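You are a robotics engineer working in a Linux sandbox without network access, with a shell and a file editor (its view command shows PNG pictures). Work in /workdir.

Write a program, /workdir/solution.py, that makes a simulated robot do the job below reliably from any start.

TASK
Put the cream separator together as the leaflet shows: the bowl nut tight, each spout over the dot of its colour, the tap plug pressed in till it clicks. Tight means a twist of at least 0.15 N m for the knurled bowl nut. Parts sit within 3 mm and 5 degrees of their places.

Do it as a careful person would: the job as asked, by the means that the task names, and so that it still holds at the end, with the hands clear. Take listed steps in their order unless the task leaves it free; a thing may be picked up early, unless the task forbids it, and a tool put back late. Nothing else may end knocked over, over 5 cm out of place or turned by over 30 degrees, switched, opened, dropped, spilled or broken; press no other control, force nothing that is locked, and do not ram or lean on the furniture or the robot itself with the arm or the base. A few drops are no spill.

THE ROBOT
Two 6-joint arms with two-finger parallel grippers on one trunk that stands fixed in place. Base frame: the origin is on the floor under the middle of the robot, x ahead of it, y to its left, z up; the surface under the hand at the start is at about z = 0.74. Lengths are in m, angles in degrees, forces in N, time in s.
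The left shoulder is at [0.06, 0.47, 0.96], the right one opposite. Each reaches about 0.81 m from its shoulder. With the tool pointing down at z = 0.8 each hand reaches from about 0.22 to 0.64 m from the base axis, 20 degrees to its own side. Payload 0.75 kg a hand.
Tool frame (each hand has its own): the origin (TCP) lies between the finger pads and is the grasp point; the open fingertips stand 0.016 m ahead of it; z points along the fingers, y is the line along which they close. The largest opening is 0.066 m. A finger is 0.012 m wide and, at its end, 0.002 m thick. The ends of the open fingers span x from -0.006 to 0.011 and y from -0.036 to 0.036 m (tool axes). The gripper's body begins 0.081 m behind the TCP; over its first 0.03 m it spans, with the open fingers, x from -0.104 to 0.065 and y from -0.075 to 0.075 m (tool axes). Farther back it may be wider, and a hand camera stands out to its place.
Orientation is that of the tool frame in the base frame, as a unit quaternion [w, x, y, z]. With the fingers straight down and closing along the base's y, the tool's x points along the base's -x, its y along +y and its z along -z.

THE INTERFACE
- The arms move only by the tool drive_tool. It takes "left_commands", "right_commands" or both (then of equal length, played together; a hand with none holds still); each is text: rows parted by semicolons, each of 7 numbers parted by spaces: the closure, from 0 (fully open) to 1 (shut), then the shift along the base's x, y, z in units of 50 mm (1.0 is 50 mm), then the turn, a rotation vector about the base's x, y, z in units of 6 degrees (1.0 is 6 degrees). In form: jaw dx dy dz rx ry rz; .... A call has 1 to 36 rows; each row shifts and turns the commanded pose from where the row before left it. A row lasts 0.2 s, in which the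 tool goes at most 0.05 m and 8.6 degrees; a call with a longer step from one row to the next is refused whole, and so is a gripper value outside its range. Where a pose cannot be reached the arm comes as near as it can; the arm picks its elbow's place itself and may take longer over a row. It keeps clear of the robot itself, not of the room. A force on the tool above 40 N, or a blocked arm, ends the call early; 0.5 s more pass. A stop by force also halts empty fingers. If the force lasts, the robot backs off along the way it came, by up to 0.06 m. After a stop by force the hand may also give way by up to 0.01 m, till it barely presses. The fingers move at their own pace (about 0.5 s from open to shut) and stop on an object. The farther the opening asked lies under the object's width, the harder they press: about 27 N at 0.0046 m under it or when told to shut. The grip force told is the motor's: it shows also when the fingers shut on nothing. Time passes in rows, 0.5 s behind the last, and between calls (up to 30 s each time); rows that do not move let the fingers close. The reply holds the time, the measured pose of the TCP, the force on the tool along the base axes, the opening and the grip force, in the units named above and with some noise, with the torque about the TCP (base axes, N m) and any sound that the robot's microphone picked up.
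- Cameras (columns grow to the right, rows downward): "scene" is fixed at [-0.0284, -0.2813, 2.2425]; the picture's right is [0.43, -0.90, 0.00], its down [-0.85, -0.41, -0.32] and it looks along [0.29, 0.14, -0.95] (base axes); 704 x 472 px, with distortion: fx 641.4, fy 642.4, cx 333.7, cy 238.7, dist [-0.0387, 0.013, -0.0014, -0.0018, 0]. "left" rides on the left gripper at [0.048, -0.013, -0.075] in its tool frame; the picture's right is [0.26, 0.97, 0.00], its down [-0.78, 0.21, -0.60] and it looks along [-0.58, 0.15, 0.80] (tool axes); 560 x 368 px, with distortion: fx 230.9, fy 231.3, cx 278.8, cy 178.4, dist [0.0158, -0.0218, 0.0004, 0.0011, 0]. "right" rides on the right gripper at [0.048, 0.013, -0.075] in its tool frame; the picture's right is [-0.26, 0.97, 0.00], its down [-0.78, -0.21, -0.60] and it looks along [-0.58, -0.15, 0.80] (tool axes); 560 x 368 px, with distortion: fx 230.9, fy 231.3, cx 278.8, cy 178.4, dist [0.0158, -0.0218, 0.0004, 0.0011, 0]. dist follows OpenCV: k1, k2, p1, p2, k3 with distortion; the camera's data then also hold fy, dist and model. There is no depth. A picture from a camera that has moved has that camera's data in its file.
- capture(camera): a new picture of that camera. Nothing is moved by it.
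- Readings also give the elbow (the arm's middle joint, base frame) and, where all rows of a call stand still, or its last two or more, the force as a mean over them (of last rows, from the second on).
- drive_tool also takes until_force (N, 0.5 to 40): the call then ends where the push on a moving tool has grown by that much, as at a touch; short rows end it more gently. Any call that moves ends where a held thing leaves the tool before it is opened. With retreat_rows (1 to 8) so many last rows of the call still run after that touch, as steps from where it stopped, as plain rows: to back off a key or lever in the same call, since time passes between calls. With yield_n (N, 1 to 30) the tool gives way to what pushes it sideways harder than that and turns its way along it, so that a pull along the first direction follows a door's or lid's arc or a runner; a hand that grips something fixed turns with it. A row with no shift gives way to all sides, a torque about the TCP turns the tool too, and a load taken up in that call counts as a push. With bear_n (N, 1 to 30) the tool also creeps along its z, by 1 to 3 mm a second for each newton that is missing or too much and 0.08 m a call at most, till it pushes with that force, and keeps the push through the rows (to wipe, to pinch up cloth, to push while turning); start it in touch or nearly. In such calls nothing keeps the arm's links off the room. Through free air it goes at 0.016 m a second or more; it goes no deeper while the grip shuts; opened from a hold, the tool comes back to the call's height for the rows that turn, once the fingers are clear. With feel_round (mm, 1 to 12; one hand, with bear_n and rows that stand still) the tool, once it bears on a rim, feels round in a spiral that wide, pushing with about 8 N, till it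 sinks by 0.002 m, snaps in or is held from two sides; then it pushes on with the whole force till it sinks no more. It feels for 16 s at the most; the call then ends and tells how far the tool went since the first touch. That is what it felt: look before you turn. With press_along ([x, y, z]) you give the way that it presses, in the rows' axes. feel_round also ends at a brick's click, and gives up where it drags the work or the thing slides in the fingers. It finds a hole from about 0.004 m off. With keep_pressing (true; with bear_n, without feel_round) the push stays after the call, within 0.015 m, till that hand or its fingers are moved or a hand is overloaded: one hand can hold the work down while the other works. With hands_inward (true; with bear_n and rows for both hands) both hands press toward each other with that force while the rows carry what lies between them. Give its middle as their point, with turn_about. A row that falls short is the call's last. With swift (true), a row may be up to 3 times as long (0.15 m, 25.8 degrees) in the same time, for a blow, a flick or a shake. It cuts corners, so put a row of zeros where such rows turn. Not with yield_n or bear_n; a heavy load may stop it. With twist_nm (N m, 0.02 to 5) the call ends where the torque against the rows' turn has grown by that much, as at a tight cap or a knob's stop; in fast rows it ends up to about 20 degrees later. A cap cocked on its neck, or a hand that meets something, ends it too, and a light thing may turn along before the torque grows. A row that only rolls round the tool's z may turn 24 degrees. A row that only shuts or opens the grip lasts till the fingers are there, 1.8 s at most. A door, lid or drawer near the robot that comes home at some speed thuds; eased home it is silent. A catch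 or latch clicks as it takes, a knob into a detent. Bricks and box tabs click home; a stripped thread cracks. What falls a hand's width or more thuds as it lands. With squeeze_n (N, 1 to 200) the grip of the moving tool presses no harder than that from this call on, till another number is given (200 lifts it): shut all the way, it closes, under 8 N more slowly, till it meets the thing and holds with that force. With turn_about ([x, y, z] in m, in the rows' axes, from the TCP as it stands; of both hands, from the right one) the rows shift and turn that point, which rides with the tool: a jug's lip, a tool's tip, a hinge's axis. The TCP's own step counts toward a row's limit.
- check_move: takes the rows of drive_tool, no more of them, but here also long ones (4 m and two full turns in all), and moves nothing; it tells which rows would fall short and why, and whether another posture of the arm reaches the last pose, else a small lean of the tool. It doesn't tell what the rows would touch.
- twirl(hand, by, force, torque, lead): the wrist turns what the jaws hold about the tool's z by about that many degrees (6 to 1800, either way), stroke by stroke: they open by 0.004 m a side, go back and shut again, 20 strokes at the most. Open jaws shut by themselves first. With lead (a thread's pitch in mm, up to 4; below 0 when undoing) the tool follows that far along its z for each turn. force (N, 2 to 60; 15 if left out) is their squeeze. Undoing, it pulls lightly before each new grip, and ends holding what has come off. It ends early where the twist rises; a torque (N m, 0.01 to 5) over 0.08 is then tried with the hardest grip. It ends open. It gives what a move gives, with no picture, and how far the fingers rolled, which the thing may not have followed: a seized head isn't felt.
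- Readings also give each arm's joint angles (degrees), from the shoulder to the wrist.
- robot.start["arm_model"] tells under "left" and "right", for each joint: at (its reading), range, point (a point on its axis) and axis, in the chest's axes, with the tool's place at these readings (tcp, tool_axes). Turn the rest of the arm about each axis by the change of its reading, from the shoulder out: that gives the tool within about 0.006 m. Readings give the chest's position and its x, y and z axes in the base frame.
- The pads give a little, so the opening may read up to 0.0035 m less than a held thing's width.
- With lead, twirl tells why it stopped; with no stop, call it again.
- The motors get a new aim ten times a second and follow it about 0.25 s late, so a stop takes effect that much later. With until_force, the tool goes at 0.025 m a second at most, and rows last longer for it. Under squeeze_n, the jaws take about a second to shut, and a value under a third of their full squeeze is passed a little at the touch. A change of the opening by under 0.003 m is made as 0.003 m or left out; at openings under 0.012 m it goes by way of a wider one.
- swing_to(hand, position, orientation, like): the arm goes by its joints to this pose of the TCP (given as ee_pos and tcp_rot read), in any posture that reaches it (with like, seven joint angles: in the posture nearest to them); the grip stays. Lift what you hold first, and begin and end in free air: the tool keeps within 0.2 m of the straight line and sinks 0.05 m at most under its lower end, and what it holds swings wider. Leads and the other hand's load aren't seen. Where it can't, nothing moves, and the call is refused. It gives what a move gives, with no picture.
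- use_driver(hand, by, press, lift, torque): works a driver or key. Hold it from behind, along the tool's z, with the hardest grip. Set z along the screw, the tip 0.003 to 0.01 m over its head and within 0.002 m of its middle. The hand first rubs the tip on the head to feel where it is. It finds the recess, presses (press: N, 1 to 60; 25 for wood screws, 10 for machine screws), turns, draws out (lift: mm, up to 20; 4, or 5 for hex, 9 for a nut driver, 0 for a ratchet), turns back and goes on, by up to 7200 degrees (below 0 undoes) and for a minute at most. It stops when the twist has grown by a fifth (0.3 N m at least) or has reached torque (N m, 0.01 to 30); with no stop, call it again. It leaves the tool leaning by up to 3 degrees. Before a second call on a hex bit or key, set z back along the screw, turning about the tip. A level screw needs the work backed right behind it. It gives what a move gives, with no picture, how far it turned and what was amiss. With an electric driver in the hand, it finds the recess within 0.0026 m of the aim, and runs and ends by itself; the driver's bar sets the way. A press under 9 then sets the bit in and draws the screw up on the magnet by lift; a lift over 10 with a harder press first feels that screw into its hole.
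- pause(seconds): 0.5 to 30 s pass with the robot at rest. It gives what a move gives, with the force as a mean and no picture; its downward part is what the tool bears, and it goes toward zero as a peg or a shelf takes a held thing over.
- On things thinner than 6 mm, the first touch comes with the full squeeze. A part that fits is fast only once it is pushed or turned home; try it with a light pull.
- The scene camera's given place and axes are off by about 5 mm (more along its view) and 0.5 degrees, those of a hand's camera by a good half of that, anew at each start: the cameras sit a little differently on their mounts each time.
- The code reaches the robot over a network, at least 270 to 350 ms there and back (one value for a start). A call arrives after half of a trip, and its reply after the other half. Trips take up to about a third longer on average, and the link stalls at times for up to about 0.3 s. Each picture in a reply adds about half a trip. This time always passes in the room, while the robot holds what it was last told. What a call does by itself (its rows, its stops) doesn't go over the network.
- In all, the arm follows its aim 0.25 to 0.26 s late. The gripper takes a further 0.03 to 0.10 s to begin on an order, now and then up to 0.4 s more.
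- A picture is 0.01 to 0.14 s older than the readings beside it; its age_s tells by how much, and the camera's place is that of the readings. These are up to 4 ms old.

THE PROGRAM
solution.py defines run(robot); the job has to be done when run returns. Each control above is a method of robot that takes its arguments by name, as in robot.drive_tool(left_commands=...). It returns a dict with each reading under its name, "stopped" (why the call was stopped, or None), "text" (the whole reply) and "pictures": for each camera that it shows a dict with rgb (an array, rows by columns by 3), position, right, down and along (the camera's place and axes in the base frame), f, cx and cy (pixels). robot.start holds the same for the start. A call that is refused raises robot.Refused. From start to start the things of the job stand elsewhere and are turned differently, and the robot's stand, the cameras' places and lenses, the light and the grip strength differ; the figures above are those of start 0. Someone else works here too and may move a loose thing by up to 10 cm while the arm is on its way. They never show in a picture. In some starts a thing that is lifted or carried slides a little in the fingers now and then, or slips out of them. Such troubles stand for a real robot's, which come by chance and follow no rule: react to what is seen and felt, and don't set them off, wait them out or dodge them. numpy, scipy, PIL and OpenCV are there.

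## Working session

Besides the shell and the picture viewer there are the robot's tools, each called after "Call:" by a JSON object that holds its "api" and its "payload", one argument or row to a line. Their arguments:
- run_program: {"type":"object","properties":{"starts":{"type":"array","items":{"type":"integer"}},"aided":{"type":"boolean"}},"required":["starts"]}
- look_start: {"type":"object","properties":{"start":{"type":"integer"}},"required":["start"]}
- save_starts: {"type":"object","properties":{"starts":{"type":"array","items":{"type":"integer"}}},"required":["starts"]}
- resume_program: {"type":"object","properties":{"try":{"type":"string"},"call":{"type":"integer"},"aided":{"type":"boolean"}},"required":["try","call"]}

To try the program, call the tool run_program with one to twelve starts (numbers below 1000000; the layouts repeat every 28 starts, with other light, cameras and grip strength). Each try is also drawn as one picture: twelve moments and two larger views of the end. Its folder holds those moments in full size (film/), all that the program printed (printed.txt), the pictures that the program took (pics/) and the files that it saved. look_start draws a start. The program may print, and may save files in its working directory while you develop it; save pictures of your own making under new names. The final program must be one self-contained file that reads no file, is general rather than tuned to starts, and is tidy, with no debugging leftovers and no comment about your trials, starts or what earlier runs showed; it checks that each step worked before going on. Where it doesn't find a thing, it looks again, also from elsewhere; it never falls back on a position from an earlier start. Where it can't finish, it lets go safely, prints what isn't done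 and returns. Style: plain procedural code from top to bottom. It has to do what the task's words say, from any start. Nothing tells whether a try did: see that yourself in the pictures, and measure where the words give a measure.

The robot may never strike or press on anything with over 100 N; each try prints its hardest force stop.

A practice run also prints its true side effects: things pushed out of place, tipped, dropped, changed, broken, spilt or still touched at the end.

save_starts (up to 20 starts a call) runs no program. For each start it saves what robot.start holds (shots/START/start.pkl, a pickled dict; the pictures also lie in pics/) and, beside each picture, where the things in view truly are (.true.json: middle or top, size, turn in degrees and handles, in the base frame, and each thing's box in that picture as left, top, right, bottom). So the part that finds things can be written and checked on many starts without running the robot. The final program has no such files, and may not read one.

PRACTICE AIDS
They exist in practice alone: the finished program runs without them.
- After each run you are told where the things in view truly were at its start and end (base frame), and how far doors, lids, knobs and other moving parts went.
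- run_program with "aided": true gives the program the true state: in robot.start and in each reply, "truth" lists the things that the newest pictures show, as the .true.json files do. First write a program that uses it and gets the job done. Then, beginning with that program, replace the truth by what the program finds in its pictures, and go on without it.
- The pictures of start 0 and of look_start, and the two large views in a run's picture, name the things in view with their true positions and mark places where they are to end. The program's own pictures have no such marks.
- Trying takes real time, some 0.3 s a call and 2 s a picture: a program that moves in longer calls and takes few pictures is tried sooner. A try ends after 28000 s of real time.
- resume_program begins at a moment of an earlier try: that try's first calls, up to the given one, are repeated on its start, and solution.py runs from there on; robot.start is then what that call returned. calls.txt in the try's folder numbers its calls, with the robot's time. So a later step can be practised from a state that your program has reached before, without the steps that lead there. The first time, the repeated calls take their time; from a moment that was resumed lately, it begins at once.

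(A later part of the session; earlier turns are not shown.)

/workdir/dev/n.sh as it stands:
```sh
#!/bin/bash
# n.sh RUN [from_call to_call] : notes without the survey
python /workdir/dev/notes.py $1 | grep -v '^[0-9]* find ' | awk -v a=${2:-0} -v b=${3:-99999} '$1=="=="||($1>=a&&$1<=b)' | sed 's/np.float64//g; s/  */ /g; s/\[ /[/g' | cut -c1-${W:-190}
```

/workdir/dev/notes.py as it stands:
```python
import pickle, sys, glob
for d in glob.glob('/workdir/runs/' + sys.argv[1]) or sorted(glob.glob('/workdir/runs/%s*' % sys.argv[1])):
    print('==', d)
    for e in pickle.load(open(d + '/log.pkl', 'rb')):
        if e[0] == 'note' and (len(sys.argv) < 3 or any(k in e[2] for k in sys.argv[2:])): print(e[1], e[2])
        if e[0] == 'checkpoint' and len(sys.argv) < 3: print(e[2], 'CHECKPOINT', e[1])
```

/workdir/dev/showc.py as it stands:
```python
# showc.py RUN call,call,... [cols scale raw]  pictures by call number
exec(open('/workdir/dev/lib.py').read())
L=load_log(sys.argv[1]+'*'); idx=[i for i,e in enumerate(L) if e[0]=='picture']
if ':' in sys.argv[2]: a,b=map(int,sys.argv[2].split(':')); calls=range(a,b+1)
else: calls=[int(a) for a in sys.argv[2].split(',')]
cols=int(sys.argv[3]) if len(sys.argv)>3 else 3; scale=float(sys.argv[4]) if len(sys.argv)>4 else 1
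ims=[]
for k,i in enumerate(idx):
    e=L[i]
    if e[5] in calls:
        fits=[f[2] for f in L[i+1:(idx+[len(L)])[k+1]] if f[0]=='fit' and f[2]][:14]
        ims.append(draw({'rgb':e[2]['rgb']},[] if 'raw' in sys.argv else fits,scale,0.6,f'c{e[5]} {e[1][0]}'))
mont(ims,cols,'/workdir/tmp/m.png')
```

```bash
cd /workdir; cat src/j_watch.py src/n_job.py src/z_run.py
```

```text
# ---------------------------------------------------------------- watching the machine

# What a part goes onto; how high over the table its foot is when it is home, when it clears the machine,
# when it begins to fit and when it is let go; and how far off centre it may then be. All in mm.
Seat = collections.namedtuple('Seat', 'onto home clear entry release slack')
SEATS = {'base': Seat('stand', 88, 126, 112, 90.5, 2.5), 'ring': Seat('base', 92.8, 187, 99, 98, 1.2),
         **{name: Seat('base', 98 + 4 * index, 187, 151, 110 + 4 * index, 3) for index, name in enumerate(DISCS)},
         'top disc': Seat('base', 122, 187, 151, 130, 3), 'hood': Seat('base', 97.8, 187, 128, 100.5, 2.5),
         'nut': Seat('base', 173, 189, 177, 176.2, 1.1), 'blue spout': Seat('stand', 89, 190, 97, 93.5, 2.5),
         'yellow spout': Seat('blue spout', 139, 190, 147, 148.5, 1.1), 'chamber': Seat('yellow spout', 173, 194, 181, 182, 1.1),
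         'float': Seat('chamber', 184, 230, 190, 187, 1.8), 'tank': Seat('chamber', 211, 234, 219, 220.5, 1.1),
         'plug': Seat('tank', 223, 305, 237, 229, 2.5)}
CUPS = ['blue spout', 'yellow spout', 'chamber', 'tank']


def seat_of(name, height=None):
    """A part's pose when it is home, or straight above that. The cups have play and are kept toward the spindle."""
    stand, seat = pose_of('stand'), SEATS[name]
    below = pose_of(seat.onto)[:3, 3]
    rise = (seat.home if height is None else height) - (SEATS[seat.onto].home if seat.onto in SEATS else 0)
    inward = np.clip(stand[:2, 3] - below[:2], -0.4 * MM, 0.4 * MM) * (name in CUPS)
    yaw = np.arctan2(DOTS[name][1], DOTS[name][0]) if name in DOTS else 0
    return frame(below + np.r_[inward, rise * MM], stand[:3, :3] @ about_z(yaw))


def misfit(name, height=None):
    """How far a part is from home: sideways and upward in mm, tilted and turned in degrees."""
    T = invert(seat_of(name, height)) @ pose_of(name)
    turned = np.arctan2(T[1, 0], T[0, 0]) if name in DOTS else 0
    return np.array([np.hypot(*T[:2, 3]) / MM, T[2, 3] / MM, np.arccos(min(T[2, 2], 1)) / DEG, turned / DEG])


def mounted(name):
    return known(name) and THINGS[name]['parent'] == 'stand'


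def tower():
    """The stand and those parts on it that may still show."""
    parts = [name for name in SEATS if mounted(name)]
    cups = [name for name in parts if SEATS[name].onto not in ('stand', 'base') or name in DOTS]
    return ['stand'] + (cups if len(cups) > 1 else [name for name in parts if name == 'base' or name in parts[-2:]])


def shown_edges(view, name, T):
    """The edge points of a thing at the pose T that a view would show, in the thing's own frame."""
    seen = invert(camera_pose(view)) @ T
    points = visible_edges(view, THINGS[name]['kind'], seen, 8.0)[0]
    return points[uncovered(view, name, carry(seen, points))]


def pipe_merit(view, name, T=None):
    points = shown_edges(view, name, pose_of(name) if T is None else T)
    return np.log((np.hypot(points[:, 0], points[:, 1]) > 0.08).sum() + 2) + 0.5 * np.log(len(points) + 5)


def seat_merit(view, name):
    """How much a view shows of a part's seat, of the machine below it and of the spouts' pipes."""
    below = sum(len(shown_edges(view, part, pose_of(part))) for part in tower() if part != name)
    pipes = sum(pipe_merit(view, spout) for spout in DOTS if mounted(spout))
    pipes += 2 * pipe_merit(view, name, seat_of(name, SEATS[name].entry)) if name in DOTS else 0
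    return np.log(len(shown_edges(view, name, seat_of(name))) + 5) + 0.6 * np.log(below + 20) + 0.2 * pipes


def take_post(hand, middle, size, merit, busy=()):
    """Sends a hand where its view of a place has most merit, clear of the other hand and its poses of work."""
    other = other_hand(hand)
    busy_joints = [ARMS[other]['q']] + [q for q in (readings_for(other, T) for T in busy) if q is not None]
    ahead = np.arctan2(*(middle - shoulder(hand))[1::-1])
    posts = [tool_pose(hand)] if ARMS[hand]['jaw'] == 0 else []
    stays, ARMS[hand]['jaw'], choices = len(posts), 0.0, []
    for distance, tilt, azimuth in itertools.product((0.17, 0.23), (42, 26, 10, 58), (0, -25, 25, -55, 55)):
        R = leaning(ahead + azimuth * DEG, tilt * DEG)
        posts.append(frame(middle - R @ carry(camera_mount(hand), (distance + size) * np.array([0, -0.24, 0.97])), R))
    for index, T in enumerate(posts):
        if index - stays in (15, 20) and len(choices) > 4:
            break
        q = readings_for(hand, T)
        if posture_cost(q) < np.inf and arm_room(hand, [q])[0] > 0.02 and arms_apart(hand, [q], busy_joints)[0] > 0.026:
            view = blank_view(hand, q)
            view['other_hand'] = (busy[0] if busy else tool_pose(other)), view['other_hand'][1]
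            choices.append((merit(view) - 0.15 * posture_cost(q) + 0.35 * (index < stays), index))
    for _, index in sorted(choices, reverse=True):
        if index < stays:
            return
        if arch(hand, readings_for(hand, posts[index]))[1] < 6 * MM:
            note('post', hand, index, len(choices))  #dbg
            return travel(hand, posts[index])
    note('no post', hand)  #dbg
    park(hand)


def face_seat(hand, name, busy=()):
    size = max(footprint(name)[1], footprint(SEATS[name].onto)[1])
    take_post(hand, seat_of(name)[:3, 3] + 0.02 * UP, size, lambda view: seat_merit(view, name), busy)


def loosen(name, spread, pivot=None):
    """Allows for a thing having shifted by so much, and turned about a point, since it was last seen."""
    thing = THINGS[name]
    steps = np.eye(6) if pivot is None else step_twists(np.eye(3), pivot - thing['T'][:3, 3])
    STATE['P'][np.ix_(thing['slot'], thing['slot'])] += steps * np.square(spread) @ steps.T


def loosen_turn(name, angle, pivot):
    """Allows for a held thing having swung about a line through a point, along its own axis."""
    thing = THINGS[name]
    step = step_twists(np.eye(3), pivot - thing['T'][:3, 3])[:, 3:] @ thing['T'][:3, 2] * angle
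    STATE['P'][np.ix_(thing['slot'], thing['slot'])] += np.outer(step, step)


def loosen_cups():
    """Whatever touches the cups may slide them within their play and spin them."""
    for level, name in enumerate(filter(mounted, CUPS), 1):
        loosen(name, spread_of(0.45 * np.sqrt(level), 0.1, 0.1, 3 if name in DOTS else 0))


def hunt(view, name, pivot, least=0.45, shift=3, tip=4):
    """Fits a thing that may have shifted and tipped about a point by more than a single fit would find."""
    thing, start = THINGS[name], THINGS[name]['T']
    steps = step_twists(np.eye(3), pivot - start[:3, 3]) * np.repeat([shift * MM, tip * DEG], 3)
    loosen(name, np.repeat([1.2 * MM, 1.5 * DEG], 3), pivot)
    best = -np.inf, start
    for index, guess in enumerate(np.random.default_rng(0).normal(size=(60, 6)) @ steps.T):
        thing['T'] = nudged(start, guess) if index % 3 == 2 or 0 < index < 20 else nudged(best[1], 0.5 * guess * (index > 0))
        fit = fit_pose(view, name)
        if fit is not None and fit['shown'] > 0.2:
            T = thing['T'] @ invert(fit['prior']) @ fit['T']
            strayed = np.linalg.norm(np.linalg.solve(steps, difference(T, start)))
            best = max(best, (fit['quality'] - 0.015 * strayed, T), key=lambda trial: trial[0])
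    thing['T'] = best[1] if best[0] > least - 0.03 else start
    loosen(name, np.repeat([2 * MM, 2 * DEG], 3), pivot)
    return track(view, name, least, 1)


def view_machine(hand, skip=None):
    """Takes a picture and measures in it what shows of the machine."""
    view = photograph(hand)
    view['fits'] = []  #dbg
    for name in tower():
        if name != skip:
            track(view, name)
            view['fits'].append(last_quality())  #dbg
    return view


def watch(hand, name):
    """Measures a part against the machine in one picture."""
    before = misfit(name)  #dbg
    view = view_machine(hand, name)
    fit = fit_pose(view, name)
    if fit and fit['count'] > 100 and fit['quality'] < 0.4:
        hunt(view, name, THINGS[name]['T'][:3, 3], 0.5, 5)
        note('watch hunts')  #dbg
    else:
        accept(view, name, fit, 0.4)
    note('watch', hand[0], name, last_quality(), view['fits'], before, misfit(name))  #dbg


# ---------------------------------------------------------------- the job

def find_missing():
    for name in missing():
        demand(search(name), 'the %s is nowhere to be seen' % name)


def fit_part(name):
    """One try at bringing a part home from where it is."""
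    if (name not in THINGS or THINGS[name]['parent'] == 'stand') and inspect(name):
        return
    find_missing()
    if not mounted(name):
        bring_within_reach(name)
    plans = picking(name, homing(name), pose_of(name))
    demand(plans, 'no hand can bring it home')
    plan = plans[0]
    note('plan', name, plan['hand'], int(plan['tilt']), plan['cost'])  #dbg
    forget_load(name)
    take(name, plan)
    if name == 'plug':
        STATE['heard'] = ''
    put(name, plan)
    let_go(name, 'stand')
    demand(inspect(name, (other_hand(plan['hand']), plan['hand'])), 'it does not sit right')
    if name == 'hood':
        for inner in filter(mounted, DISCS + ['top disc', 'ring']):
            del THINGS[inner]


def forget_load(name):
    """The float rides in the chamber and the plug in the tank; they are looked for again when those are back."""
    load = {'chamber': 'float', 'tank': 'plug'}.get(name)
    if load in THINGS and THINGS[load]['parent'] == 'stand':
        del THINGS[load]


def take_off(name):
    """Takes a cup off the machine and back to its place on the table."""
    forget_load(name)
    goal = THINGS[name]['origin']
    plans = placing(name, picking(name, all_holds(name), pose_of(name)), goal, 0.05)
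    demand(plans, 'no hand can take off the ' + name)
    note('take off', name, plans[0]['hand'], plans[0]['cost'])  #dbg
    move_aside(name, dict(plans[0], goal=goal))


def mend_stack(fitted):
    """Where a cup has jumped out of its seat, takes off what lies on it and builds up again."""
    cups = [name for name in CUPS if name in fitted]
    on_machine = lambda name: THINGS[name]['parent'] == 'stand'
    if not cups or on_machine(cups[-1]) and inspect(cups[-1]):
        return
    first = next((name for name in cups if not (on_machine(name) and inspect(name))), cups[-1])
    note('MEND from', first)  #dbg
    upper = list(filter(on_machine, CUPS[CUPS.index(first) + 1:]))
    for name in upper:
        inspect(name)
    for name in filter(mounted, reversed(upper)):
        take_off(name)
    for name in fitted[fitted.index(first):]:
        fit_part(name)


def lay_out_plug():
    """The cups will be in the way later, so a plug that lies badly is moved before they go on."""
    find_missing()
    bring_within_reach('plug')


def draw_back(hand):
    """Opens an empty hand a little and takes it out of any tight place."""
    if arm_room(hand, [ARMS[hand]['q']])[0] < 15 * MM or ARMS[hand]['jaw'] == 1:
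        set_jaw(hand, max(ARMS[hand]['width'] + 0.012, 0.02))
        T = tool_pose(hand)
        ways = [line(hand, goal, 0.008) for goal in (backed(T, 0.06), shifted(T, 0.06 * UP))]
        move(hand, max(filter(None, ways), key=lambda way: np.minimum(arm_room(hand, way), 10 * MM).mean(), default=None))


def free_hands():
    """Empties the hands after a try that went wrong."""
    for hand in SIDE:
        relax(hand)
    for hand in sorted(SIDE, key=lambda hand: -tool_pose(hand)[2, 3]):
        name = held_by(hand)
        if name and is_holding(hand, THINGS[name]['grip']):
            put_back(name)
            continue
        if name:
            over_machine = np.linalg.norm((pose_of(name) - pose_of('stand'))[:2, 3]) < 0.04
            adopt(name, 'stand' if over_machine else None)
            THINGS[name]['lost'] = True
        draw_back(hand)


def persist(step, names, fitted):
    """Does a step; where that goes wrong, it frees the hands, sees to the parts fitted so far and tries again."""
    for attempt in range(8):
        try:
            if attempt:
                free_hands()
                mend_stack(fitted)
            return step(*names)
        except Exception as error:
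            trouble = error
            import traceback; note('TROUBLE', step.__name__, names, str(error), '' if isinstance(error, RuntimeError) else traceback.format_exc()); print(step.__name__, *names, error)  #dbg
            photograph('left'); photograph('right')  #dbg
    raise trouble


def job_steps():
    """The job in the leaflet's order: what each step is to achieve, the step and its part."""
    for name in SEATS:
        if name == 'blue spout':
            yield 'bring the plug within reach', lay_out_plug, ()
        yield 'fit the ' + name, fit_part, (name,)
        if name == 'nut':
            yield 'tighten the nut', tighten, ()
        if name == 'plug':
            yield 'press in the plug', press_plug, ()
        if name in DOTS or name == 'plug':
            yield 'set the spouts over their dots', set_spouts, ()


def run(robot):
    start_up(robot)
    to_do, fitted = [('find the parts', survey, ())] + list(job_steps()), []
    try:
        while to_do:
            _, step, names = to_do[0]
            persist(step, names, fitted)
            fitted += names
            to_do.pop(0)
    except Exception as trouble:
        print('Stopped: %s. Not done: %s.' % (trouble, ', '.join(dict.fromkeys(aim for aim, _, _ in to_do))))
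    for clear_away, arguments in (free_hands, ()), (park, ('right',)), (park, ('left',)):
        try:
            clear_away(*arguments)
        except Exception as trouble:
            print('The hands may not be clear: %s.' % trouble)
```

```bash
cd /workdir; cat src/g_room.py src/h_plan.py src/c_shapes.py
```

```text
# ---------------------------------------------------------------- keeping clear

FIELD = 60

# Balls that fill a finger (x, distance from the pad, z, radius) and the rest of the hand (x, y, z, radius), in mm.
FINGER_BALLS = np.array([[1, 1, 14, 1.5], [7, 1.5, 15, 1.5], [-3, 3, 3, 3.5], [8, 4, 3, 4.5],
                         [-9, 7, -12, 6.5], [9, 9, -12, 8.5], [-15, 10, -27, 9], [13, 14, -27, 12],
                         [-21, 15, -43, 14], [17, 18, -43, 16], [-10, 18, -60, 19], [10, 18, -60, 19]]) * MM
HAND_BALLS = np.array([[x, y, -79, 21] for x in (-10, 10) for y in range(-60, 61, 24)]
                      + [[36, 0, -84, 16], [54, -13, -79, 16], [54, 13, -79, 16], [-78, 0, -114, 38],
                         [-42, 0, -118, 26], [0, 0, -115, 38], [0, 0, -155, 38], [0, 0, -200, 45]]) * MM
FOREARM_BALLS = np.array([[0, 0, -behind, 46] for behind in range(0, 281, 40)]) * MM


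def fixtures():
    """What stands up round the spindle: the stand's fittings, the leaflet, the jug and the wall."""
    if not known('stand'):
        return []
    stand = pose_of('stand')
    jug, wall = ((290, 430), (-560, -400), (0, 190)), ((440, 600), (-900, 900), (0, 900))
    return [box(stand, *ranges) for ranges in FITTINGS + [jug, wall]] + STATE['leaflet']


def furniture():
    """The fixtures with the robot's deck, the stand's plate and the rack."""
    plate = [box(pose_of('stand'), *PLATE)] if known('stand') else []
    return fixtures() + plate + STATE['rack'] + [box(frame(), (-300, 190), (-620, 620), (0, 835))]


def distance_field(outline):
    """Distances from a solid of revolution on a 1 mm grid of radius and height."""
    corners = np.rint(np.r_[[[-0.002, outline[0, 1]]], outline, [[-0.002, outline[-1, 1]]]] / MM + [0, FIELD]).astype(np.int32)
    outside = np.ones(corners.max(0)[::-1] + FIELD, np.uint8)
    cv2.fillPoly(outside, [corners], 0)
    return (cv2.distanceTransform(outside, cv2.DIST_L2, 5) - cv2.distanceTransform(1 - outside, cv2.DIST_L2, 5)) * MM


FIELDS = {kind: [distance_field(solid['outline']) for solid in solids] for kind, solids in SHAPES.items()}


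def gaps(poses, balls, skip=()):
    """For each pose of a set of balls, the least room between them and anything round about."""
    poses = np.asarray(poses)
    points = balls[:, :3] @ poses[:, :3, :3].transpose(0, 2, 1) + poses[:, None, :3, 3]
    low, high = points.min((0, 1)), points.max((0, 1))
    room = points[..., 2] - TABLE
    for back, half in furniture():
        beyond = np.abs(carry(back, points)) - half
        room = np.minimum(room, np.linalg.norm(np.maximum(beyond, 0), axis=-1) + np.minimum(beyond.max(-1), 0))
    for name, thing in THINGS.items():
        T = pose_of(name)
        far = np.linalg.norm(T[:3, 3] - np.clip(T[:3, 3], low, high)) > REACH[thing['kind']] + FIELD * MM
        if name in skip or thing['lost'] or thing['parent'] in ARMS or far:
            continue
        for solid, field in zip(SHAPES[thing['kind']], FIELDS[thing['kind']]):
            x, y, z = np.moveaxis(carry(invert(T @ solid['place']), points) / MM, -1, 0)
            rows = np.clip(z + FIELD + 0.5, 0, field.shape[0] - 1).astype(int)
            columns = np.minimum(np.hypot(x, y) + 0.5, field.shape[1] - 1).astype(int)
            distance = field[rows, columns]
            room = np.minimum(room, np.where(distance < (FIELD - 3) * MM, distance, 1))
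    return (room - balls[:, 3]).min(1)


def apart(poses, balls, other_poses, other_balls):
    """The least room between two sets of balls, for each pair of their poses."""
    mine = np.concatenate([carry(T, balls[:, :3]) for T in poses])
    room = [(cdist(mine, carry(T, other_balls[:, :3])) - other_balls[:, 3]).min(1) for T in other_poses]
    return (np.reshape(room, (len(other_poses), len(poses), -1)) - balls[:, 3]).min(2).T


def forearm_pose(hand, q):
    """A frame at the wrist whose z runs along the forearm, away from the elbow."""
    return frame(linkage(hand, q)[2][3], about_z(q[0]) @ about_y(q[1] + q[2]))


def arm_parts(hand, joints):
    return ([tool_pose(hand, q) for q in joints], moving_balls(hand)), ([forearm_pose(hand, q) for q in joints], FOREARM_BALLS)


def arm_room(hand, joints):
    """The least room round the hand, its load and the forearm at each posture."""
    return np.min([gaps(*part) for part in arm_parts(hand, joints)], axis=0)


def arms_apart(hand, joints, other_joints):
    """The least room between one arm at each posture and the other at any of its postures."""
    pairs = itertools.product(arm_parts(hand, joints), arm_parts(other_hand(hand), other_joints))
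    return np.min([apart(*mine, *theirs) for mine, theirs in pairs], axis=(0, 2))


def other_hand(hand):
    return 'left' if hand == 'right' else 'right'


def hand_balls(width):
    fingers = FINGER_BALLS + [0, width / 2, 0, 0]
    return np.r_[fingers, fingers * [1, -1, 1, 1], HAND_BALLS]


def thing_balls(kind, T):
    """Points all over a thing's surface."""
    angles, rings = np.arange(12) * np.pi / 6, []
    for solid in SHAPES[kind]:
        outline = np.r_[solid['outline'][:1] * [0.1, 1], solid['outline']]
        for a, b in zip(outline, outline[1:]):
            for r, z in np.linspace(a, b, int(np.hypot(*(b - a)) / 0.02) + 2)[1:]:
                rings.append(carry(T @ solid['place'], np.c_[r * np.cos(angles), r * np.sin(angles), np.full(12, z)]))
    return np.pad(np.concatenate(rings), ((0, 0), (0, 1)))


def held_by(hand):
    return next((name for name, thing in THINGS.items() if thing['parent'] == hand), None)


def moving_balls(hand):
    """The hand with what it holds."""
    name, balls = held_by(hand), hand_balls(max(ARMS[hand]['width'], OPENING * (1 - ARMS[hand]['jaw'])))
    return balls if name is None else np.r_[balls, thing_balls(THINGS[name]['kind'], THINGS[name]['T'])]


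def note_rack():
    """The board, pegs and bars that the discs and the ring lie on stay obstacles when those are gone."""
    names = [name for name in DISCS + ['top disc', 'ring'] if not THINGS[name]['lost']]
    places = np.array([pose_of(name)[:3, 3] * [1, 1, 0] + TABLE * UP for name in names])
    steps = (places[:, None] - places)[..., :2].reshape(-1, 2) @ [1, 1j]
    yaw = np.angle((steps[np.abs(np.abs(steps) - 0.09) < 0.015] ** 4).sum()) / 4
    board, peg = [((-46, 46), (-46, 46), (0, 8))], [((-8, 8), (-8, 8), (0, 46))]
    bars = [((-20, -14), (-38, 38), (0, 18)), ((14, 20), (-38, 38), (0, 18))]
    STATE['rack'] = [box(frame(place, about_z(yaw)), *ranges) for name, place in zip(names, places)
                     for ranges in (bars if name == 'ring' else peg) + board]


# ---------------------------------------------------------------- going places

def within_limits(q):
    return q is not None and (q > JOINT_LOW).all() and (q < JOINT_HIGH).all()


def eased(count):
    """Parts of a way for so many rows, with a soft start and a softer end."""
    speeds = np.minimum(np.minimum(np.arange(1, count + 1) / 2, np.arange(count, 0, -1) / 3), 1)
    return np.cumsum(speeds) / speeds.sum()


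def line(hand, T, pace=0.012, start=None):
    """Joint readings along the straight way to a pose, as far as it can be reached."""
    start = tool_pose(hand) if start is None else start
    step = difference(T, start)
    length = max(np.linalg.norm(step[:3]), 0.2 * np.linalg.norm(step[3:]))
    path = []
    for part in eased(int(length / pace) + (3 if length > pace else 1)):
        q = readings_for(hand, nudged(start, part * step))
        if q is None or q[2] < JOINT_LOW[2] - 6 * DEG or np.abs(q - (path or [ARMS[hand]['q']])[-1]).max() > 40 * DEG:
            break
        path.append(q)
    return path


def move(hand, path, **options):
    demand(path, 'the arm cannot reach there')
    reply = follow(hand, path, **options)
    demand(not reply['stopped'], reply['stopped'])


def glide(hand, T, pace=0.012):
    move(hand, line(hand, T, pace))


def settle(hand, T, point, sideways, upward):
    """Corrects the hand till a point of it is that near its place, or as low as what lies under it allows."""
    for attempt in range(7):
        if ARMS[hand]['borne'] > 16:
            relax(hand)
            T = shifted(T, (tool_pose(hand)[2, 3] + 0.5 * MM - T[2, 3]) * UP)
        amiss = carry(T, point) - carry(tool_pose(hand), point)
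        level = abs(amiss[2]) < upward * (1 + attempt / 6)
        if attempt == 6 or level and np.linalg.norm(amiss[:2]) < sideways * (1 + attempt / 6):
            return
        glide(hand, shifted(T, -amiss[2] * UP) if level else T)


def bent_way(hand, end, bends):
    """The joints' way to a posture, bent near its start and near its end, and how much room it lacks at worst."""
    start, t = ARMS[hand]['q'], np.linspace(0, 1, 41)[:, None]
    path = start + (end - start) * t * t * (3 - 2 * t) + 3 * t * (1 - t) * ((1 - t) * bends[0] + t * bends[1])
    if (path < np.min([JOINT_LOW, start, end], 0) - DEG).any() or (path > np.max([JOINT_HIGH, start, end], 0) + DEG).any():
        return path, np.inf, bends
    gone = distances_along(hand, path)
    room = np.minimum(arm_room(hand, path), arms_apart(hand, path, [ARMS[other_hand(hand)]['q']]))
    wanted = np.minimum(np.minimum(room[0] + 0.25 * gone, room[-1] + 0.25 * (gone[-1] - gone)) - 4 * MM, 25 * MM)
    return path, (wanted - room).max(), bends


def arch(hand, end, trials=0):
    """A way to a posture that arches as high as the things on it call for; where that fails, other bends are tried."""
    best, chance = (None, np.inf, None), np.random.default_rng(0)
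    for lift in np.array([0, 5, 10, 16, 24, 34, 46, 60]) * DEG:
        if best[1] > 0:
            best = min(best, bent_way(hand, end, np.array([[0, -lift, 0, 0, 0, 0]] * 2)), key=lambda way: way[1])
    for _ in range(trials):
        if best[1] > 3 * MM:
            bends = 0.9 * best[2] + chance.normal(size=(2, 6)) * chance.uniform(2, 12) * DEG
            best = min(best, bent_way(hand, end, bends), key=lambda way: way[1])
    return best[:2]


def distances_along(hand, path):
    places = np.array([forward(hand, q)[:3, 3] for q in path])
    return np.r_[0, np.cumsum(np.linalg.norm(np.diff(places, axis=0), axis=1))]


def travel(hand, T):
    """Goes to a pose by the joints."""
    end = readings_for(hand, T)
    demand(end is not None, 'the arm cannot reach there')
    path, lacking = arch(hand, end, 300)
    record('travel', hand, lacking, 0)  #dbg
    demand(lacking < 20 * MM, 'there is no clear way')
    steps = np.maximum(np.diff(distances_along(hand, path)) / 0.03, np.abs(np.diff(path, axis=0)).max(1) / (5 * DEG))
    effort = np.r_[0, np.cumsum(steps + 1e-6)]
    parts = eased(int(effort[-1]) + 3) * effort[-1]
    move(hand, list(np.array([np.interp(parts, effort, joint) for joint in path.T]).T))


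def set_jaw(hand, width, squeeze=200):
    arm = ARMS[hand]
    arm['jaw'] = float(np.clip(1 - width / OPENING, 0, 1))
    return send(hand, [arm['aim']] * 2, squeeze_n=squeeze)


def relax(hand):
    """Takes the motors' aims back to where the joints are, so that the hand no longer presses."""
    arm = ARMS[hand]
    arm['way'] = np.zeros(6)
    return send(hand, [arm['q'] + lead(hand, arm['q'], arm['way'])] * 2)


def press(hand, q, point, force, shift):
    """From the posture q, pushes down on a point with so many newtons and moves it sideways by a shift."""
    arm, J = ARMS[hand], jacobian(hand, q, point)
    torques = J[:3].T @ (-force * UP)
    arm['way'] = np.sign(torques) * (np.abs(torques) > 0.03 * force)
    aim = q + torques / STIFFNESS + np.linalg.solve(J, np.r_[shift, 0, 0, 0]) + lead(hand, q, arm['way'])
    return send(hand, [(arm['aim'] + aim) / 2, aim, aim])


def lift_off(hand):
    """Ends a push and raises the hand briskly by the shoulder alone, so that it drags nothing sideways."""
    arm = ARMS[hand]
    arm['way'] = np.array([0, -1.0, 0, 0, 0, 0])
    raised = arm['q'] + 3 * DEG * arm['way']
    return send(hand, [arm['q'] + lead(hand, arm['q'], np.zeros(6))] + [raised + lead(hand, raised, arm['way'])] * 2)


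def park(hand):
    home = frame([0.36, 0.45 * SIDE[hand], 1.03], leaning(0, 10 * DEG))
    if np.linalg.norm(tool_pose(hand)[:3, 3] - home[:3, 3]) > 0.08:
        travel(hand, home)


def make_way(hand, poses):
    """Takes the other arm back if it stands near these poses or the way to the first of them."""
    joints = [q for q in (readings_for(hand, T) for T in poses) if q is not None]
    other = other_hand(hand)
    if joints and arms_apart(hand, joints + list(arch(hand, joints[0])[0][10:]), [ARMS[other]['q']]).min() < 0.022:
        park(other)


# ---------------------------------------------------------------- choosing grips

# Where a part is held (radius, height) and how far along the pads; the opening to come with, to hold and to let go, in mm;
# how far the fingers may lean from the part's axis, in degrees; and whether they pinch it by its end faces.
# A part's later grips are makeshifts.
Grip = collections.namedtuple('Grip', 'radius height along opening width release tilts endwise',
                              defaults=[range(0, 66, 5), False])
DISC_GRIPS = [Grip(0, 1.5, 10, 66, 59, 66), Grip(0, 1.5, 14.5, 66, 59, 66, range(0, 26, 5))]
GRIPS = {
    'base': [Grip(0, 52, 4, 46, 15.6, 30)],
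    'ring': [Grip(32.4, height, 11.5, 17, 5.3, 12.8) for height in (6.5, 9)],
    'disc': DISC_GRIPS,
    'top disc': DISC_GRIPS,
    'hood': [Grip(0, 62, 10, 58, 32.4, 46)],
    'nut': [Grip(0, 8, 11, 52, 28.4, 42)],
    'blue spout': [Grip(48.9, 54, 11, 26, 6.2, 28)],
    'yellow spout': [Grip(48.9, 41, -2.5, 26, 6.2, 28)],
    'chamber': [Grip(48.9, 45, -2.5, 26, 6.2, 28)],
    'float': [Grip(0, 21, 10, 34, 13.8, 26, tilts) for tilts in (range(0, 41, 5), (45, 50, 55))],
    'tank': [Grip(78.1, 77, -4.5, 24, 3.8, 26)],
    'plug': [Grip(0, 73, 9, 40, 23.4, 37, range(30, 151, 10)), Grip(0, 43, 12, 36, 10.1, 24, range(20, 151, 10)),
             Grip(0, 16, 13, 36, 15.2, 27, range(20, 151, 10)), Grip(0, 73, 12.5, 35, 23.4, 35, range(20, 151, 10)),
             Grip(0, 73, 19.5, 36, 18.3, 30, (76, 82, 88), True)],
}
PAD_X = 3.3 * MM
TURNS = [frame(R=about_z(angle)) for angle in np.arange(0, 360, 15) * DEG]


def pad_point(grip):
    return np.array([PAD_X, 0, grip.along * MM])


def grip_pose(grip, tilt, side=1):
    """The tool's pose in a part's frame."""
    R = leaning(0, tilt * DEG) @ about_z(grip.endwise * np.pi / 2)
    return frame(np.array([0, side * grip.radius, grip.height]) * MM - R @ pad_point(grip), R)


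def backed(T, distance):
    return shifted(T, -distance * T[:3, 2])


def posture_cost(q):
    if not within_limits(q):
        return np.inf
    stretch = (0.29 / np.sin((q[2] - ELBOW_BEND) / 2)) ** 2
    q = q / DEG
    return stretch + (max(35 - q[4], 0) / 20) ** 2 + (q[3] / 130) ** 4 + (q[5] / 150) ** 4 + (q[4] / 125) ** 8


def visit_costs(hand, skip, poses, rise, width):
    """How awkward it is to come to each pose along the fingers and to go up from it."""
    costs, stops, forearms = np.zeros(len(poses)), [], []
    for index, T in enumerate(poses):
        joints = []
        for stop in (T, backed(T, 0.05), shifted(T, rise * UP)):
            if costs[index] < np.inf:
                joints.append(readings_for(hand, stop) if T[2, 2] < 0.2 else None)
                costs[index] = max(costs[index], posture_cost(joints[-1]))
        if costs[index] < np.inf:
            stops += [T, backed(T, 0.02), backed(T, 0.05), shifted(T, rise / 2 * UP), shifted(T, rise * UP)]
            forearms.append(forearm_pose(hand, joints[0]))
    if stops:
        room = gaps(stops, hand_balls(width), skip).reshape(len(forearms), -1).min(1)
        room = np.minimum(room, gaps(forearms, FOREARM_BALLS, skip) - 10 * MM)
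        costs[costs < np.inf] += np.where(room > -2 * MM, 2 * np.exp(-np.maximum(room, -0.01) / (4 * MM)), np.inf)
    return costs


def all_holds(kind):
    """Every way of holding a part, each with the tool's poses all round the part's axis."""
    holds = []
    for (rank, grip), hand in itertools.product(enumerate(GRIPS[kind]), SIDE):
        for tilt, sign, side in itertools.product(grip.tilts, (1, -1), (1, -1) if grip.radius else (1,)):
            extra = 0.5 * rank if kind == 'plug' else 1.5 * rank + ((sign * tilt - 25) / 35) ** 2
            holds.append({'hand': hand, 'grip': grip, 'poses': [way @ grip_pose(grip, sign * tilt, side) for way in TURNS],
                          'costs': np.full(len(TURNS), extra), 'cost': extra})
            holds[-1]['tilt'] = sign * tilt  #dbg
    return holds


def with_costs(name, hold, role, poses, costs):
    """Adds a visit to a hold. A round part can be picked and placed from different sides, a spout cannot."""
    if name not in DOTS:
        return dict(hold, cost=hold['cost'] + costs.min(), **{role: poses[costs.argmin()]})
    costs = hold['costs'] + costs
    return dict(hold, costs=costs, cost=costs.min(), pick=poses[costs.argmin()], place=poses[costs.argmin()])


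def picking(name, holds, start, limit=np.inf):
    """Those holds that can take a part from a pose, the best first. Grips that have missed are shunned.

    The plug may be gripped askew, unless it is bound for the tap.
    """
    able = []
    for hold in (hold for hold in holds if hold['cost'] < limit):
        grip, slender = hold['grip'], name == 'plug' and hold['grip'].height < 60
        skews = [0, -20, 20, -40, 40, -55, 55] if slender else [0, -15, 15]
        skews = np.array(skews if name == 'plug' and 'place' not in hold else [0])
        swings = [frame(grip.height * MM * UP, turn(skew * DEG * start[2, :3])) @ frame(-grip.height * MM * UP) for skew in skews]
        poses = np.array([swing @ T for swing in swings for T in hold['poses']])
        rise = 0.005 if name == 'plug' else 0.05
        costs = visit_costs(hold['hand'], [] if slender else [name], start @ poses, rise, grip.opening * MM)
        costs += np.repeat(skews / (35 if slender else 18), len(TURNS)) ** 2
        for T in STATE['missed']:
            costs += 2 * np.exp(-4 * np.square((start @ poses - T) * [1, 1, 1, 30]).sum((1, 2)))
        if name == 'plug' and costs.min() < np.inf:
            closing = np.r_[hand_balls(grip.width * MM), hand_balls((grip.width + grip.opening) / 2 * MM)]
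            room = gaps(start @ poses, closing, [name])
            costs += np.where(room > -2 * MM, 0.5 * np.exp(-np.maximum(room, -0.01) / (2 * MM)), np.inf)
        able.append(with_costs(name, hold, 'pick', poses, costs))
    return sorted((hold for hold in able if hold['cost'] < limit), key=lambda hold: hold['cost'])


def placing(name, holds, goal, rise, limit=np.inf):
    """Those holds that can bring a part down to a goal from so high, the best first."""
    able = [with_costs(name, hold, 'place', hold['poses'],
                       visit_costs(hold['hand'], [name], [goal @ T for T in hold['poses']], rise, hold['grip'].release * MM))
            for hold in holds if hold['cost'] < limit]
    return sorted((hold for hold in able if hold['cost'] < limit), key=lambda hold: hold['cost'])


# ---------------------------------------------------------------- the parts

def body(outline, place=None, rounded=False):
    """A solid of revolution: (radius, height) corners in mm, up the outside and down the inside."""
    return {'outline': np.reshape(outline, (-1, 2)) * MM, 'place': frame() if place is None else place, 'rounded': rounded}


def box(place, x, y, z):
    """A box by its ranges in mm along the axes of a place."""
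    ranges = np.array([x, y, z]) * MM
    return invert(place @ frame(ranges.mean(1))), (ranges[:, 1] - ranges[:, 0]) / 2


def cup(height, inside):
    """A cup that stands with its foot lip in the chamfered rim of the one below."""
    return body([45, 0, 45, 7.8, 52, 7.8, 52, height, 47.3, height, 45.8, height - 1.5] + inside)


def pipe(height):
    return body([7, 56, 7, 117.5, 4.8, 117.5], frame(height * MM * UP, about_y(100.4 * DEG)))


DOTS = {'blue spout': np.array([-44, 62.5, 7.4]) * MM, 'yellow spout': np.array([-44, -62.5, 7.4]) * MM}
SHAPES = {
    'stand': [body([50.3, 7, 35.2, 20.3, 35.2, 61.3, 52, 75, 52, 96.8, 47.3, 96.8, 45.8, 95.3, 45.8, 75.7,
                    12.1, 75.7, 12.1, 88, 5, 88, 5, 111, 0, 111])],
    'base': [body([35.2, 0, 35.2, 4.8, 28.1, 4.8, 28.1, 8.8, 13, 8.8, 13, 30.2, 8, 30.2, 8, 73, 4.6, 74.6, 4.6, 87, 0, 87])],
    'ring': [body([29.8, 0, 35, 0, 35, 4.8, 29.8, 4.8, 29.8, 0])],
    'disc': [body([29.7, 0, 29.7, 2.6, 13, 24.6, 8.45, 24.6])],
    'top disc': [body([29.7, 0, 29.7, 2.6, 11.7, 24, 11.7, 34.7, 8.4, 34.7])],
    'hood': [body([35.1, 0, 35.1, 28, 16, 54.1, 16, 66, 8.2, 66])],
    'nut': [body([14.55, 0, 14.55, 13, 5, 13])],
    'blue spout': [cup(58, [45.8, 39, 42, 39, 42, 45, 38.9, 45, 38.9, 36, 45.8, 36, 45.8, 8, 42.5, 8, 42.5, 0, 45, 0]),
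                   pipe(55.6)],
    'yellow spout': [cup(42, [45.8, 15, 25, 15, 25, 21, 21.8, 21, 21.8, 12, 42.5, 12, 42.5, 0, 45, 0]), pipe(31.6)],
    'chamber': [cup(46, [45.8, 11, 30, 11, 30, 17, 27.8, 17, 27.8, 11, 3.5, 11])],
    'float': [body([25, 0, 25, 10, 23, 12, 7, 12, 7, 24, 5, 26, 0, 26], rounded=True)],
    'tank': [body([45, 0, 45, 8, 52, 8, 80, 50, 80, 80, 76.3, 80, 76.3, 50.2, 47.9, 11.1, 10, 11.1, 10, 26, 5.8, 26])],
    'holder': [body([24, 0, 24, 4.6, 12, 4.6, 12, 20, 4.4, 20])],
    'plug': [body([0, 0, 4.4, 0, 4.4, 14, 7.6, 14, 7.6, 18.2, 5.05, 18.2, 5.05, 63.7, 11.7, 63.7, 11.7, 82, 0, 82])],
}

# The stand's plate, and what rises from it: column, bridge, crank and handle. Ranges in mm from the spindle.
PLATE = (-72, 170), (-77, 77), (0, 7)
FITTINGS = [((90, 154), (-23, 23), (0, 126)), ((30, 90), (-20, 20), (0, 56)),
            ((113, 131), (-47, -23), (35, 112)), ((111, 133), (-100, -46), (33, 55))]

# The outline of a finger as its camera sees it, and two hulls round it: x, distance from the pad, z.
FINGER_EDGE = np.array([[-19.16, 5.12, -35.02], [-1.15, 0.15, 15.09], [8.54, 0.63, 16.58], [16.7, 19.3, -24.86]]) * MM
FINGERTIP = FINGER_EDGE[2] * [1, 0, 1]
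FINGER_HULLS = [np.array([[-1.2, 0.1, 15.1], [8.5, 0.6, 16.6], [-30, 8.1, -65], [20.8, 28.6, -45.6], [-30, 33, -65]]) * MM,
                np.array([[16, 23, -36], [23, 32, -39], [35, 5, -59], [32, 18, -78], [-19, 31, -70], [-30, 8.1, -65]]) * MM]
```

```bash
cd /workdir; cat src/f_find.py | head -n 150; cat dev/t70.py; cat dev/lib.py
```

```text
# ---------------------------------------------------------------- finding things

RACK_LEVEL = {'ring': 18 * MM, 'disc': 19 * MM, 'top disc': 19 * MM}
TINT = {'stand': 'red', 'ring': 'red', 'blue spout': 'blue', 'yellow spout': 'yellow', 'top disc': 'yellow', 'nut': 'yellow',
        'disc': 'metal', 'base': 'metal', 'hood': 'metal', 'chamber': 'metal', 'tank': 'metal', 'float': 'white',
        'plug': 'white', 'holder': 'wood'}
DISCS = ['disc %d' % number for number in range(1, 7)]


def table_grid(pitch, height=0.0):
    x, y = np.meshgrid(np.arange(0.17, 0.82, pitch), np.arange(-0.76, 0.76, pitch), indexing='ij')
    return np.stack([x, y, np.full_like(x, TABLE + height)], -1)


def to_pixels(view, points):
    return project(view, carry(invert(camera_pose(view)), points))


def hues(rgb):
    rgb = rgb.astype(np.float32) + 8
    return np.stack([np.log(rgb[..., 1] / rgb[..., 0]), np.log(rgb[..., 2] / rgb[..., 0]), np.log(rgb.max(-1))], -1)


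def learn_table_colour(views):
    """Colours are judged against the table's, which undoes each camera's cast and the light's."""
    for hand, arm in ARMS.items():
        samples = []
        for view in views:
            if view['hand'] == hand:
                at = to_pixels(view, table_grid(0.01)[6:-14, 15:-15].reshape(-1, 3))
                samples.append(pixel_values(view['rgb'], at[pixel_values(view['clear'], at) > 0]))
        arm['table colour'] = np.median(hues(np.concatenate(samples)), 0)


def tint_map(view, tint):
    if tint not in view:
        colours = hues(cv2.GaussianBlur(view['rgb'], (0, 0), 0.7))
        green, blue, bright = np.moveaxis(colours - ARMS[view['hand']]['table colour'], -1, 0)
        view[tint] = (view['clear'] * {
            'red': (green < -0.45) & (bright > -1.2),
            'blue': (green > 0.4) & (blue > 1.2),
            'yellow': (green > -0.3) & (blue < 2.3 * np.clip(green, 0, 0.3) - 0.25) & (bright > -0.5),
            'metal': (green > 0.05) & (blue > 0.2) & (blue < 1.0) & (bright > -0.9),
            'white': (green > 0.12) & (blue > 0.35) & (blue < 1.1) & (bright > -0.15),
            'wood': (np.abs(green) < 0.25) & (blue > -0.35) & (blue < 0.35),
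            'pale': (green > 0.1) & (blue > 0.35) & (blue < 1.1) & (bright > -0.7),
            'black': (green > -0.25) * np.clip(-2 * bright - 0.8, 0, 1)}[tint]).astype(np.float32)
    return view[tint]


def tint_share(view, name, T):
    kind = THINGS[name]['kind']
    points = surface_points(kind, T)
    points = points[uncovered(view, name, points)]
    return pixel_values(tint_map(view, TINT[kind]), project(view, points)).mean() if len(points) else 0.0


def accept(view, name, fit, least):
    """Takes a fit into the filter if it is a good one."""
    good = fit is not None and (fit['shown'] > 0.25 or fit['count'] > 60) and fit['quality'] > least and fit['surprise'] < 30
    record('fit', name, fit and {k: v for k, v in fit.items()}, good)  #dbg
    if good:
        absorb(view, name, fit)
    return fit if good else None


def track(view, name, least=0.45, limit=60):
    return accept(view, name, fit_pose(view, name, limit=limit), least)


def track_neighbours(view, skip=None):
    """Sharpens the arm's calibration on the things round about, and notes those that are plainly gone."""
    camera = camera_pose(view)[:3, 3]
    distances = {name: np.linalg.norm(pose_of(name, view)[:3, 3] - camera) for name, thing in THINGS.items()
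                 if not thing['lost'] and thing['parent'] is None and name != skip}
    for name in sorted(distances, key=distances.get):
        fit = fit_pose(view, name) if distances[name] < 0.3 else None
        if fit and not accept(view, name, fit, 0.55) and name != 'stand':
            THINGS[name]['lost'] = fit['shown'] > 0.8 and fit['count'] > 40 and fit['quality'] < 0.26
            if THINGS[name]['lost']: note('gone', name, fit['quality'])  #dbg


def upright_candidates(view, kind, level):
    """Places on the table where a thing of this kind may stand, with their scores, best first."""
    room, tint = invert(camera_pose(view)), tint_map(view, TINT[kind])
    outline = SHAPES[kind][0]['outline']
    middle = outline[:, 1].max() / 2
    tiles = table_grid(0.05, level).reshape(-1, 3)
    near = cv2.blur(tint, (41, 41))
    inside = carry(room, tiles + middle * UP)
    in_range = (np.linalg.norm(inside, axis=1) < 0.5) & (inside[:, 2] > 0.05)
    tiles = tiles[in_range & (pixel_values(near, project(view, inside)) > 0.01)]
    offsets = np.stack(np.meshgrid(*[np.arange(-25, 26, 1.0) * MM] * 2, [0]), -1).reshape(-1, 3)
    found = []
    for tile in tiles:
        T = room @ frame(tile)
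        points, tangents = visible_edges(view, kind, T, max(3.0, outline[:, 0].max() / (7 * MM)), 1)
        at, normals = edge_pixels(view, T, points, tangents)
        skin = project(view, surface_points(kind, T))
        centres = project(view, carry(T, offsets + middle * UP))
        shifts = np.rint(centres - centres[len(centres) // 2]).astype(int)
        reach = min(np.abs(shifts).max(), 50)
        tinted = sum_over_shifts([tint] * len(skin), skin, reach) / len(skin)
        if tinted.max() > 0.25:
            scores = cv2.dilate(match_scores(view, at, normals, reach), np.ones((2, 2))) * np.minimum(tinted / 0.4, 1)
            scores = pixel_values(scores, shifts + reach)
            found.append((scores.max(), frame(tile + offsets[scores.argmax()])))
    return sorted(found, key=lambda candidate: -candidate[0])


def ground(points):
    """The height of what a thing would lie on at these places: the table or the stand's plate."""
    x, y, _ = np.moveaxis(carry(invert(pose_of('stand')), points), -1, 0) / MM
    return TABLE + PLATE[2][1] * MM * ((x > PLATE[0][0]) & (x < PLATE[0][1]) & (np.abs(y) < PLATE[1][1]))


def lying_plug(centre, yaw):
    """The plug's pose as it rests there with its head toward the yaw: its weight as low as the ground lets it be."""
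    along = np.array([0, 8, 16, 26, 36, 46, 56, 64, 70, 76, 81]) * MM
    radius = np.array([4.4, 4.4, 7.6, 5, 5, 5, 5, 11.7, 11.7, 11.7, 11.7]) * MM
    lowest = ground(centre + np.outer(along - 41 * MM, about_z(yaw)[:, 0])) + radius
    slopes = np.arange(-0.1, 0.3, 0.005)
    heights = (lowest - np.outer(slopes, along - 55 * MM)).max(1)
    slope = slopes[heights.argmin()]
    R = about_z(yaw) @ about_y(np.pi / 2 - slope)
    return frame(np.r_[centre[:2], heights.min() - 14 * MM * slope] - 41 * MM * R[:, 2], R)


def table_maps(views, grid, wanted):
    """The pictures merged on a grid over the table: how pale and how black each place is, and how well it shows."""
    sums = np.zeros((3,) + wanted.shape, np.float32)
    for view in views:
        points = carry(invert(camera_pose(view)), grid)
        distances = np.linalg.norm(points, axis=-1)
        shown = wanted & (distances < 0.48)
        shown[shown] = uncovered(view, None, points[shown])
        at = project(view, points).astype(np.float32)
        tints = [cv2.remap(tint_map(view, tint), at[..., 0], at[..., 1], cv2.INTER_LINEAR) for tint in ('pale', 'black')]
        sums += np.array(tints + [np.ones(shown.shape)]) * shown * (0.25 / distances) ** 2
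    return sums / (sums[2] + 0.1)


def stencil(reach, pitch, yaw):
    """Distances along and across a direction from the middle of a square of grid places, in mm."""
    x, y = np.mgrid[-reach:reach + 1, -reach:reach + 1] * pitch
    return x * np.cos(yaw) + y * np.sin(yaw), np.abs(y * np.cos(yaw) - x * np.sin(yaw))


def share(image, part):
    return cv2.filter2D(image, -1, part / part.sum())
# ring hung or flat: hypothesis test on logged inspections
exec(open('/workdir/dev/lib.py').read())
def note(*w): pass
for d in sys.argv[1:]:
    L=pickle.load(open(d+'/log.pkl','rb'))
    for e in L:
        if e[0]=='note' and re.match(r'inspect . ring',e[2]) if (re:=__import__('re')) else 0:
            try: view,hand,truth=at_call(L,e[1])
            except Exception: continue
            t=[x for x in truth or [] if 'sealing' in x['name']]
            if not t: continue
            h=t[0]['size'][2]*1000 if 'size' in t[0] else -1
            for n in tower():
                if n!='ring': track(view,n)
            res=[]; seat=invert(pose_of('stand'))@seat_of('ring')
            for az in [None]+list(np.arange(12)*30*DEG):
                T=seat if az is None else seat@frame(R=about_z(az))@frame([-1.4*MM,0,1.6*MM],about_y(-3.3*DEG))
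                believe('ring',T,spread_of(0.8 if az is None else 0.5,0.3,0.3),'stand')
                f=fit_pose(view,'ring'); res.append(f['quality'] if f else 0)
            believe('ring',seat,spread_of(1.5,1.5,1.5),'stand'); f=hunt(view,'ring',THINGS['ring']['T'][:3,3],0.45,1.5,3)
            print(d[-11:],e[1],hand[0],'H %.0f'%h,'flat %.2f hung %.2f  diff %+.2f'%(res[0],max(res[1:]),max(res[1:])-res[0]),'hunt',f and round(float(f['quality']),2),misfit('ring')[:3].round(1),'| old',e[2].split('] [')[-1][:16],flush=True)
import sys, glob, json, types
sys.path.insert(0, '/workdir/dev')
from mont import mont
for _f in sorted(glob.glob('/workdir/src/*.py')):
    exec(compile(open(_f).read(), _f, 'exec'))
    if 'a_geo' in _f: exec(open('/workdir/dev/dbg.py').read())
def restore(snap):
    a, t, s = copy.deepcopy(snap); ARMS.clear(); ARMS.update(a); THINGS.clear(); THINGS.update(t); STATE.update(s); STATE['P'] = STATE['P'].astype(float); STATE.setdefault('missed', [])
def draw(view, fits, scale=2, gamma=0.7, text=None):
    im = cv2.resize((255 * (view['rgb'][..., ::-1] / 255.) ** gamma).astype(np.uint8), None, fx=scale, fy=scale, interpolation=cv2.INTER_CUBIC)
    for f in fits:
        if f:
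            for u, g in zip(*f['drawn']): cv2.circle(im, tuple(int(x) for x in np.rint((u + .5) * scale - .5)), 1, (0, 255, 0) if g > 0.4 else (255, 0, 255), -1)
    im = cv2.rotate(im, cv2.ROTATE_180)
    if text: cv2.putText(im, text, (6, 24), 0, 0.7, (0, 255, 255), 2)
    return im
KIND = {'bowl base': 'base', 'sealing ring': 'ring', 'cone disc': 'disc', 'brass top disc': 'top disc', 'bowl hood': 'hood', 'skim milk spout': 'blue spout', 'cream spout': 'yellow spout', 'float chamber': 'chamber', 'milk float': 'float', 'milk tank': 'tank', 'knurled bowl nut': 'nut', 'tap plug': 'plug', 'tap stand': 'holder'}
def load_log(run): return pickle.load(open((glob.glob('/workdir/runs/' + run.rstrip('*')) or glob.glob(f'/workdir/runs/{run}'))[0] + '/log.pkl', 'rb'))
def survey_views(L, n=12):
    P = [e for e in L if e[0] == 'picture'][:n]; restore(P[0][3]); V = []
    for e in P:
        for h in SIDE: ARMS[h]['q'] = e[3][0][h]['q']; ARMS[h]['width'] = e[3][0][h]['width']
        V.append(make_view(e[1], e[2]))
    return V
def overlay(view, names=None, scale=2, text=None, gamma=0.7):
    fits = []
    for name in names or THINGS:
        if THINGS[name]['lost']: continue
        T = predict(view, name)[0]
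        if T[2, 3] < -0.1 or np.linalg.norm(T[:3, 3]) > 0.6: continue
        p, t = visible_edges(view, THINGS[name]['kind'], T); p = p[uncovered(view, name, carry(T, p))]
        fits.append({'drawn': (project(view, carry(T, p)), np.ones(len(p)))})
    return draw(view, fits, scale, gamma, text)
def plot(xs, ys, cs=None, title='', size=(330, 220), ylim=None, ystep=0.5):
    im = np.full((size[1], size[0], 3), 255, np.uint8); xs = np.asarray(xs, float); ys = np.asarray(ys, float)
    lo, hi = ylim or (ys.min() - 1e-3, ys.max() + 1e-3)
    X = lambda x: int(30 + (x - xs.min()) / (np.ptp(xs) + 1e-9) * (size[0] - 36)); Y = lambda y: int(size[1] - 6 - (y - lo) / (hi - lo) * (size[1] - 26))
    for g in np.arange(np.ceil(lo / ystep) * ystep, hi, ystep):
        cv2.line(im, (30, Y(g)), (size[0], Y(g)), (220, 220, 220)); cv2.putText(im, '%g' % round(g, 3), (0, Y(g) + 3), 0, 0.35, (0, 0, 0))
    for i, (x, y) in enumerate(zip(xs, ys)): cv2.circle(im, (X(x), Y(y)), 2, (0, 0, 0) if cs is None else cs[i], -1)
    cv2.putText(im, title, (32, 13), 0, 0.45, (0, 0, 0)); return im
def at_call(L, call):
    """Restores the state at a picture and gives its view and truth."""
    e = [e for e in L if e[0] == 'picture' and e[5] == call][0]
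    restore(e[3]); STATE.setdefault('heard', '')
    for a in ARMS.values(): a.setdefault('borne', 0)
    t = e[4]
    return make_view(e[1], e[2]), e[1], (t['things'] if isinstance(t, dict) else t)
```

```bash
cd /workdir; W=200 dev/n.sh 033_start85 45 85; OMP_NUM_THREADS=1 python3 dev/showc.py 033_start85 70,71,76,77 2 1.5
```

```text
== /workdir/runs/033_start85
45 watch r base 0.74 [0.67] [0.8 3.4 0.4 0. ] [0.3 3.7 1. 0. ]
48 inspect r base 0.74 [0.73] [0.3 0.2 0.2 0. ]
48 DONE fit_part base
48 CHECKPOINT fit_part base
48 plan ring left 45 5.03
50 take look ring 0.82 [2.4 0.6 0.1 0.3 -0.1 -0. ]
52 take look ring 0.83 [0.1 0.2 -0.1 0.1 -0.1 0. ]
54 closed [-0.3 -0.1 -0.7] after [0. 0. -0.3] width 3.80 32.80
56 sight ring 0.83 moved [0.1 -0.4 -2.9 6.1 0. -1.2] [None, None] w 4.00
59 sight ring 0.84 moved [-0.1 0.1 -0. -0.4 -0.2 -0.2] [None, None] w 3.80
60 watch r ring 0.71 [0.72, 0.75] [0.5 97.4 0.4 0. ] [1.2 96.6 0.3 0. ]
62 TROUBLE fit_part ('ring',) stopped in row 5 (left hand): the held thing left the tool; the commanded pose is now the measured one 
68 post left 6 8
70 inspect l ring 0.72 [0.64, 0.72] [1.4 -3.3 0.6 0. ]
71 inspect r ring 0.78 [0.68, 0.74] [1.4 -4.1 0.1 0. ]
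71 TROUBLE fit_part ('ring',) no hand can bring it home 
76 inspect l ring 0.74 [0.64, 0.71] [1.5 -3.1 0.6 0. ]
77 inspect r ring 0.77 [0.67, 0.72] [0.8 -4.7 0.5 0. ]
77 TROUBLE fit_part ('ring',) no hand can bring it home 
82 inspect l ring 0.75 [0.65, 0.71] [1.5 -3.2 0.6 0. ]
83 inspect r ring 0.78 [0.68, 0.74] [1.9 -3.8 0.2 0. ]
83 TROUBLE fit_part ('ring',) no hand can bring it home 
```

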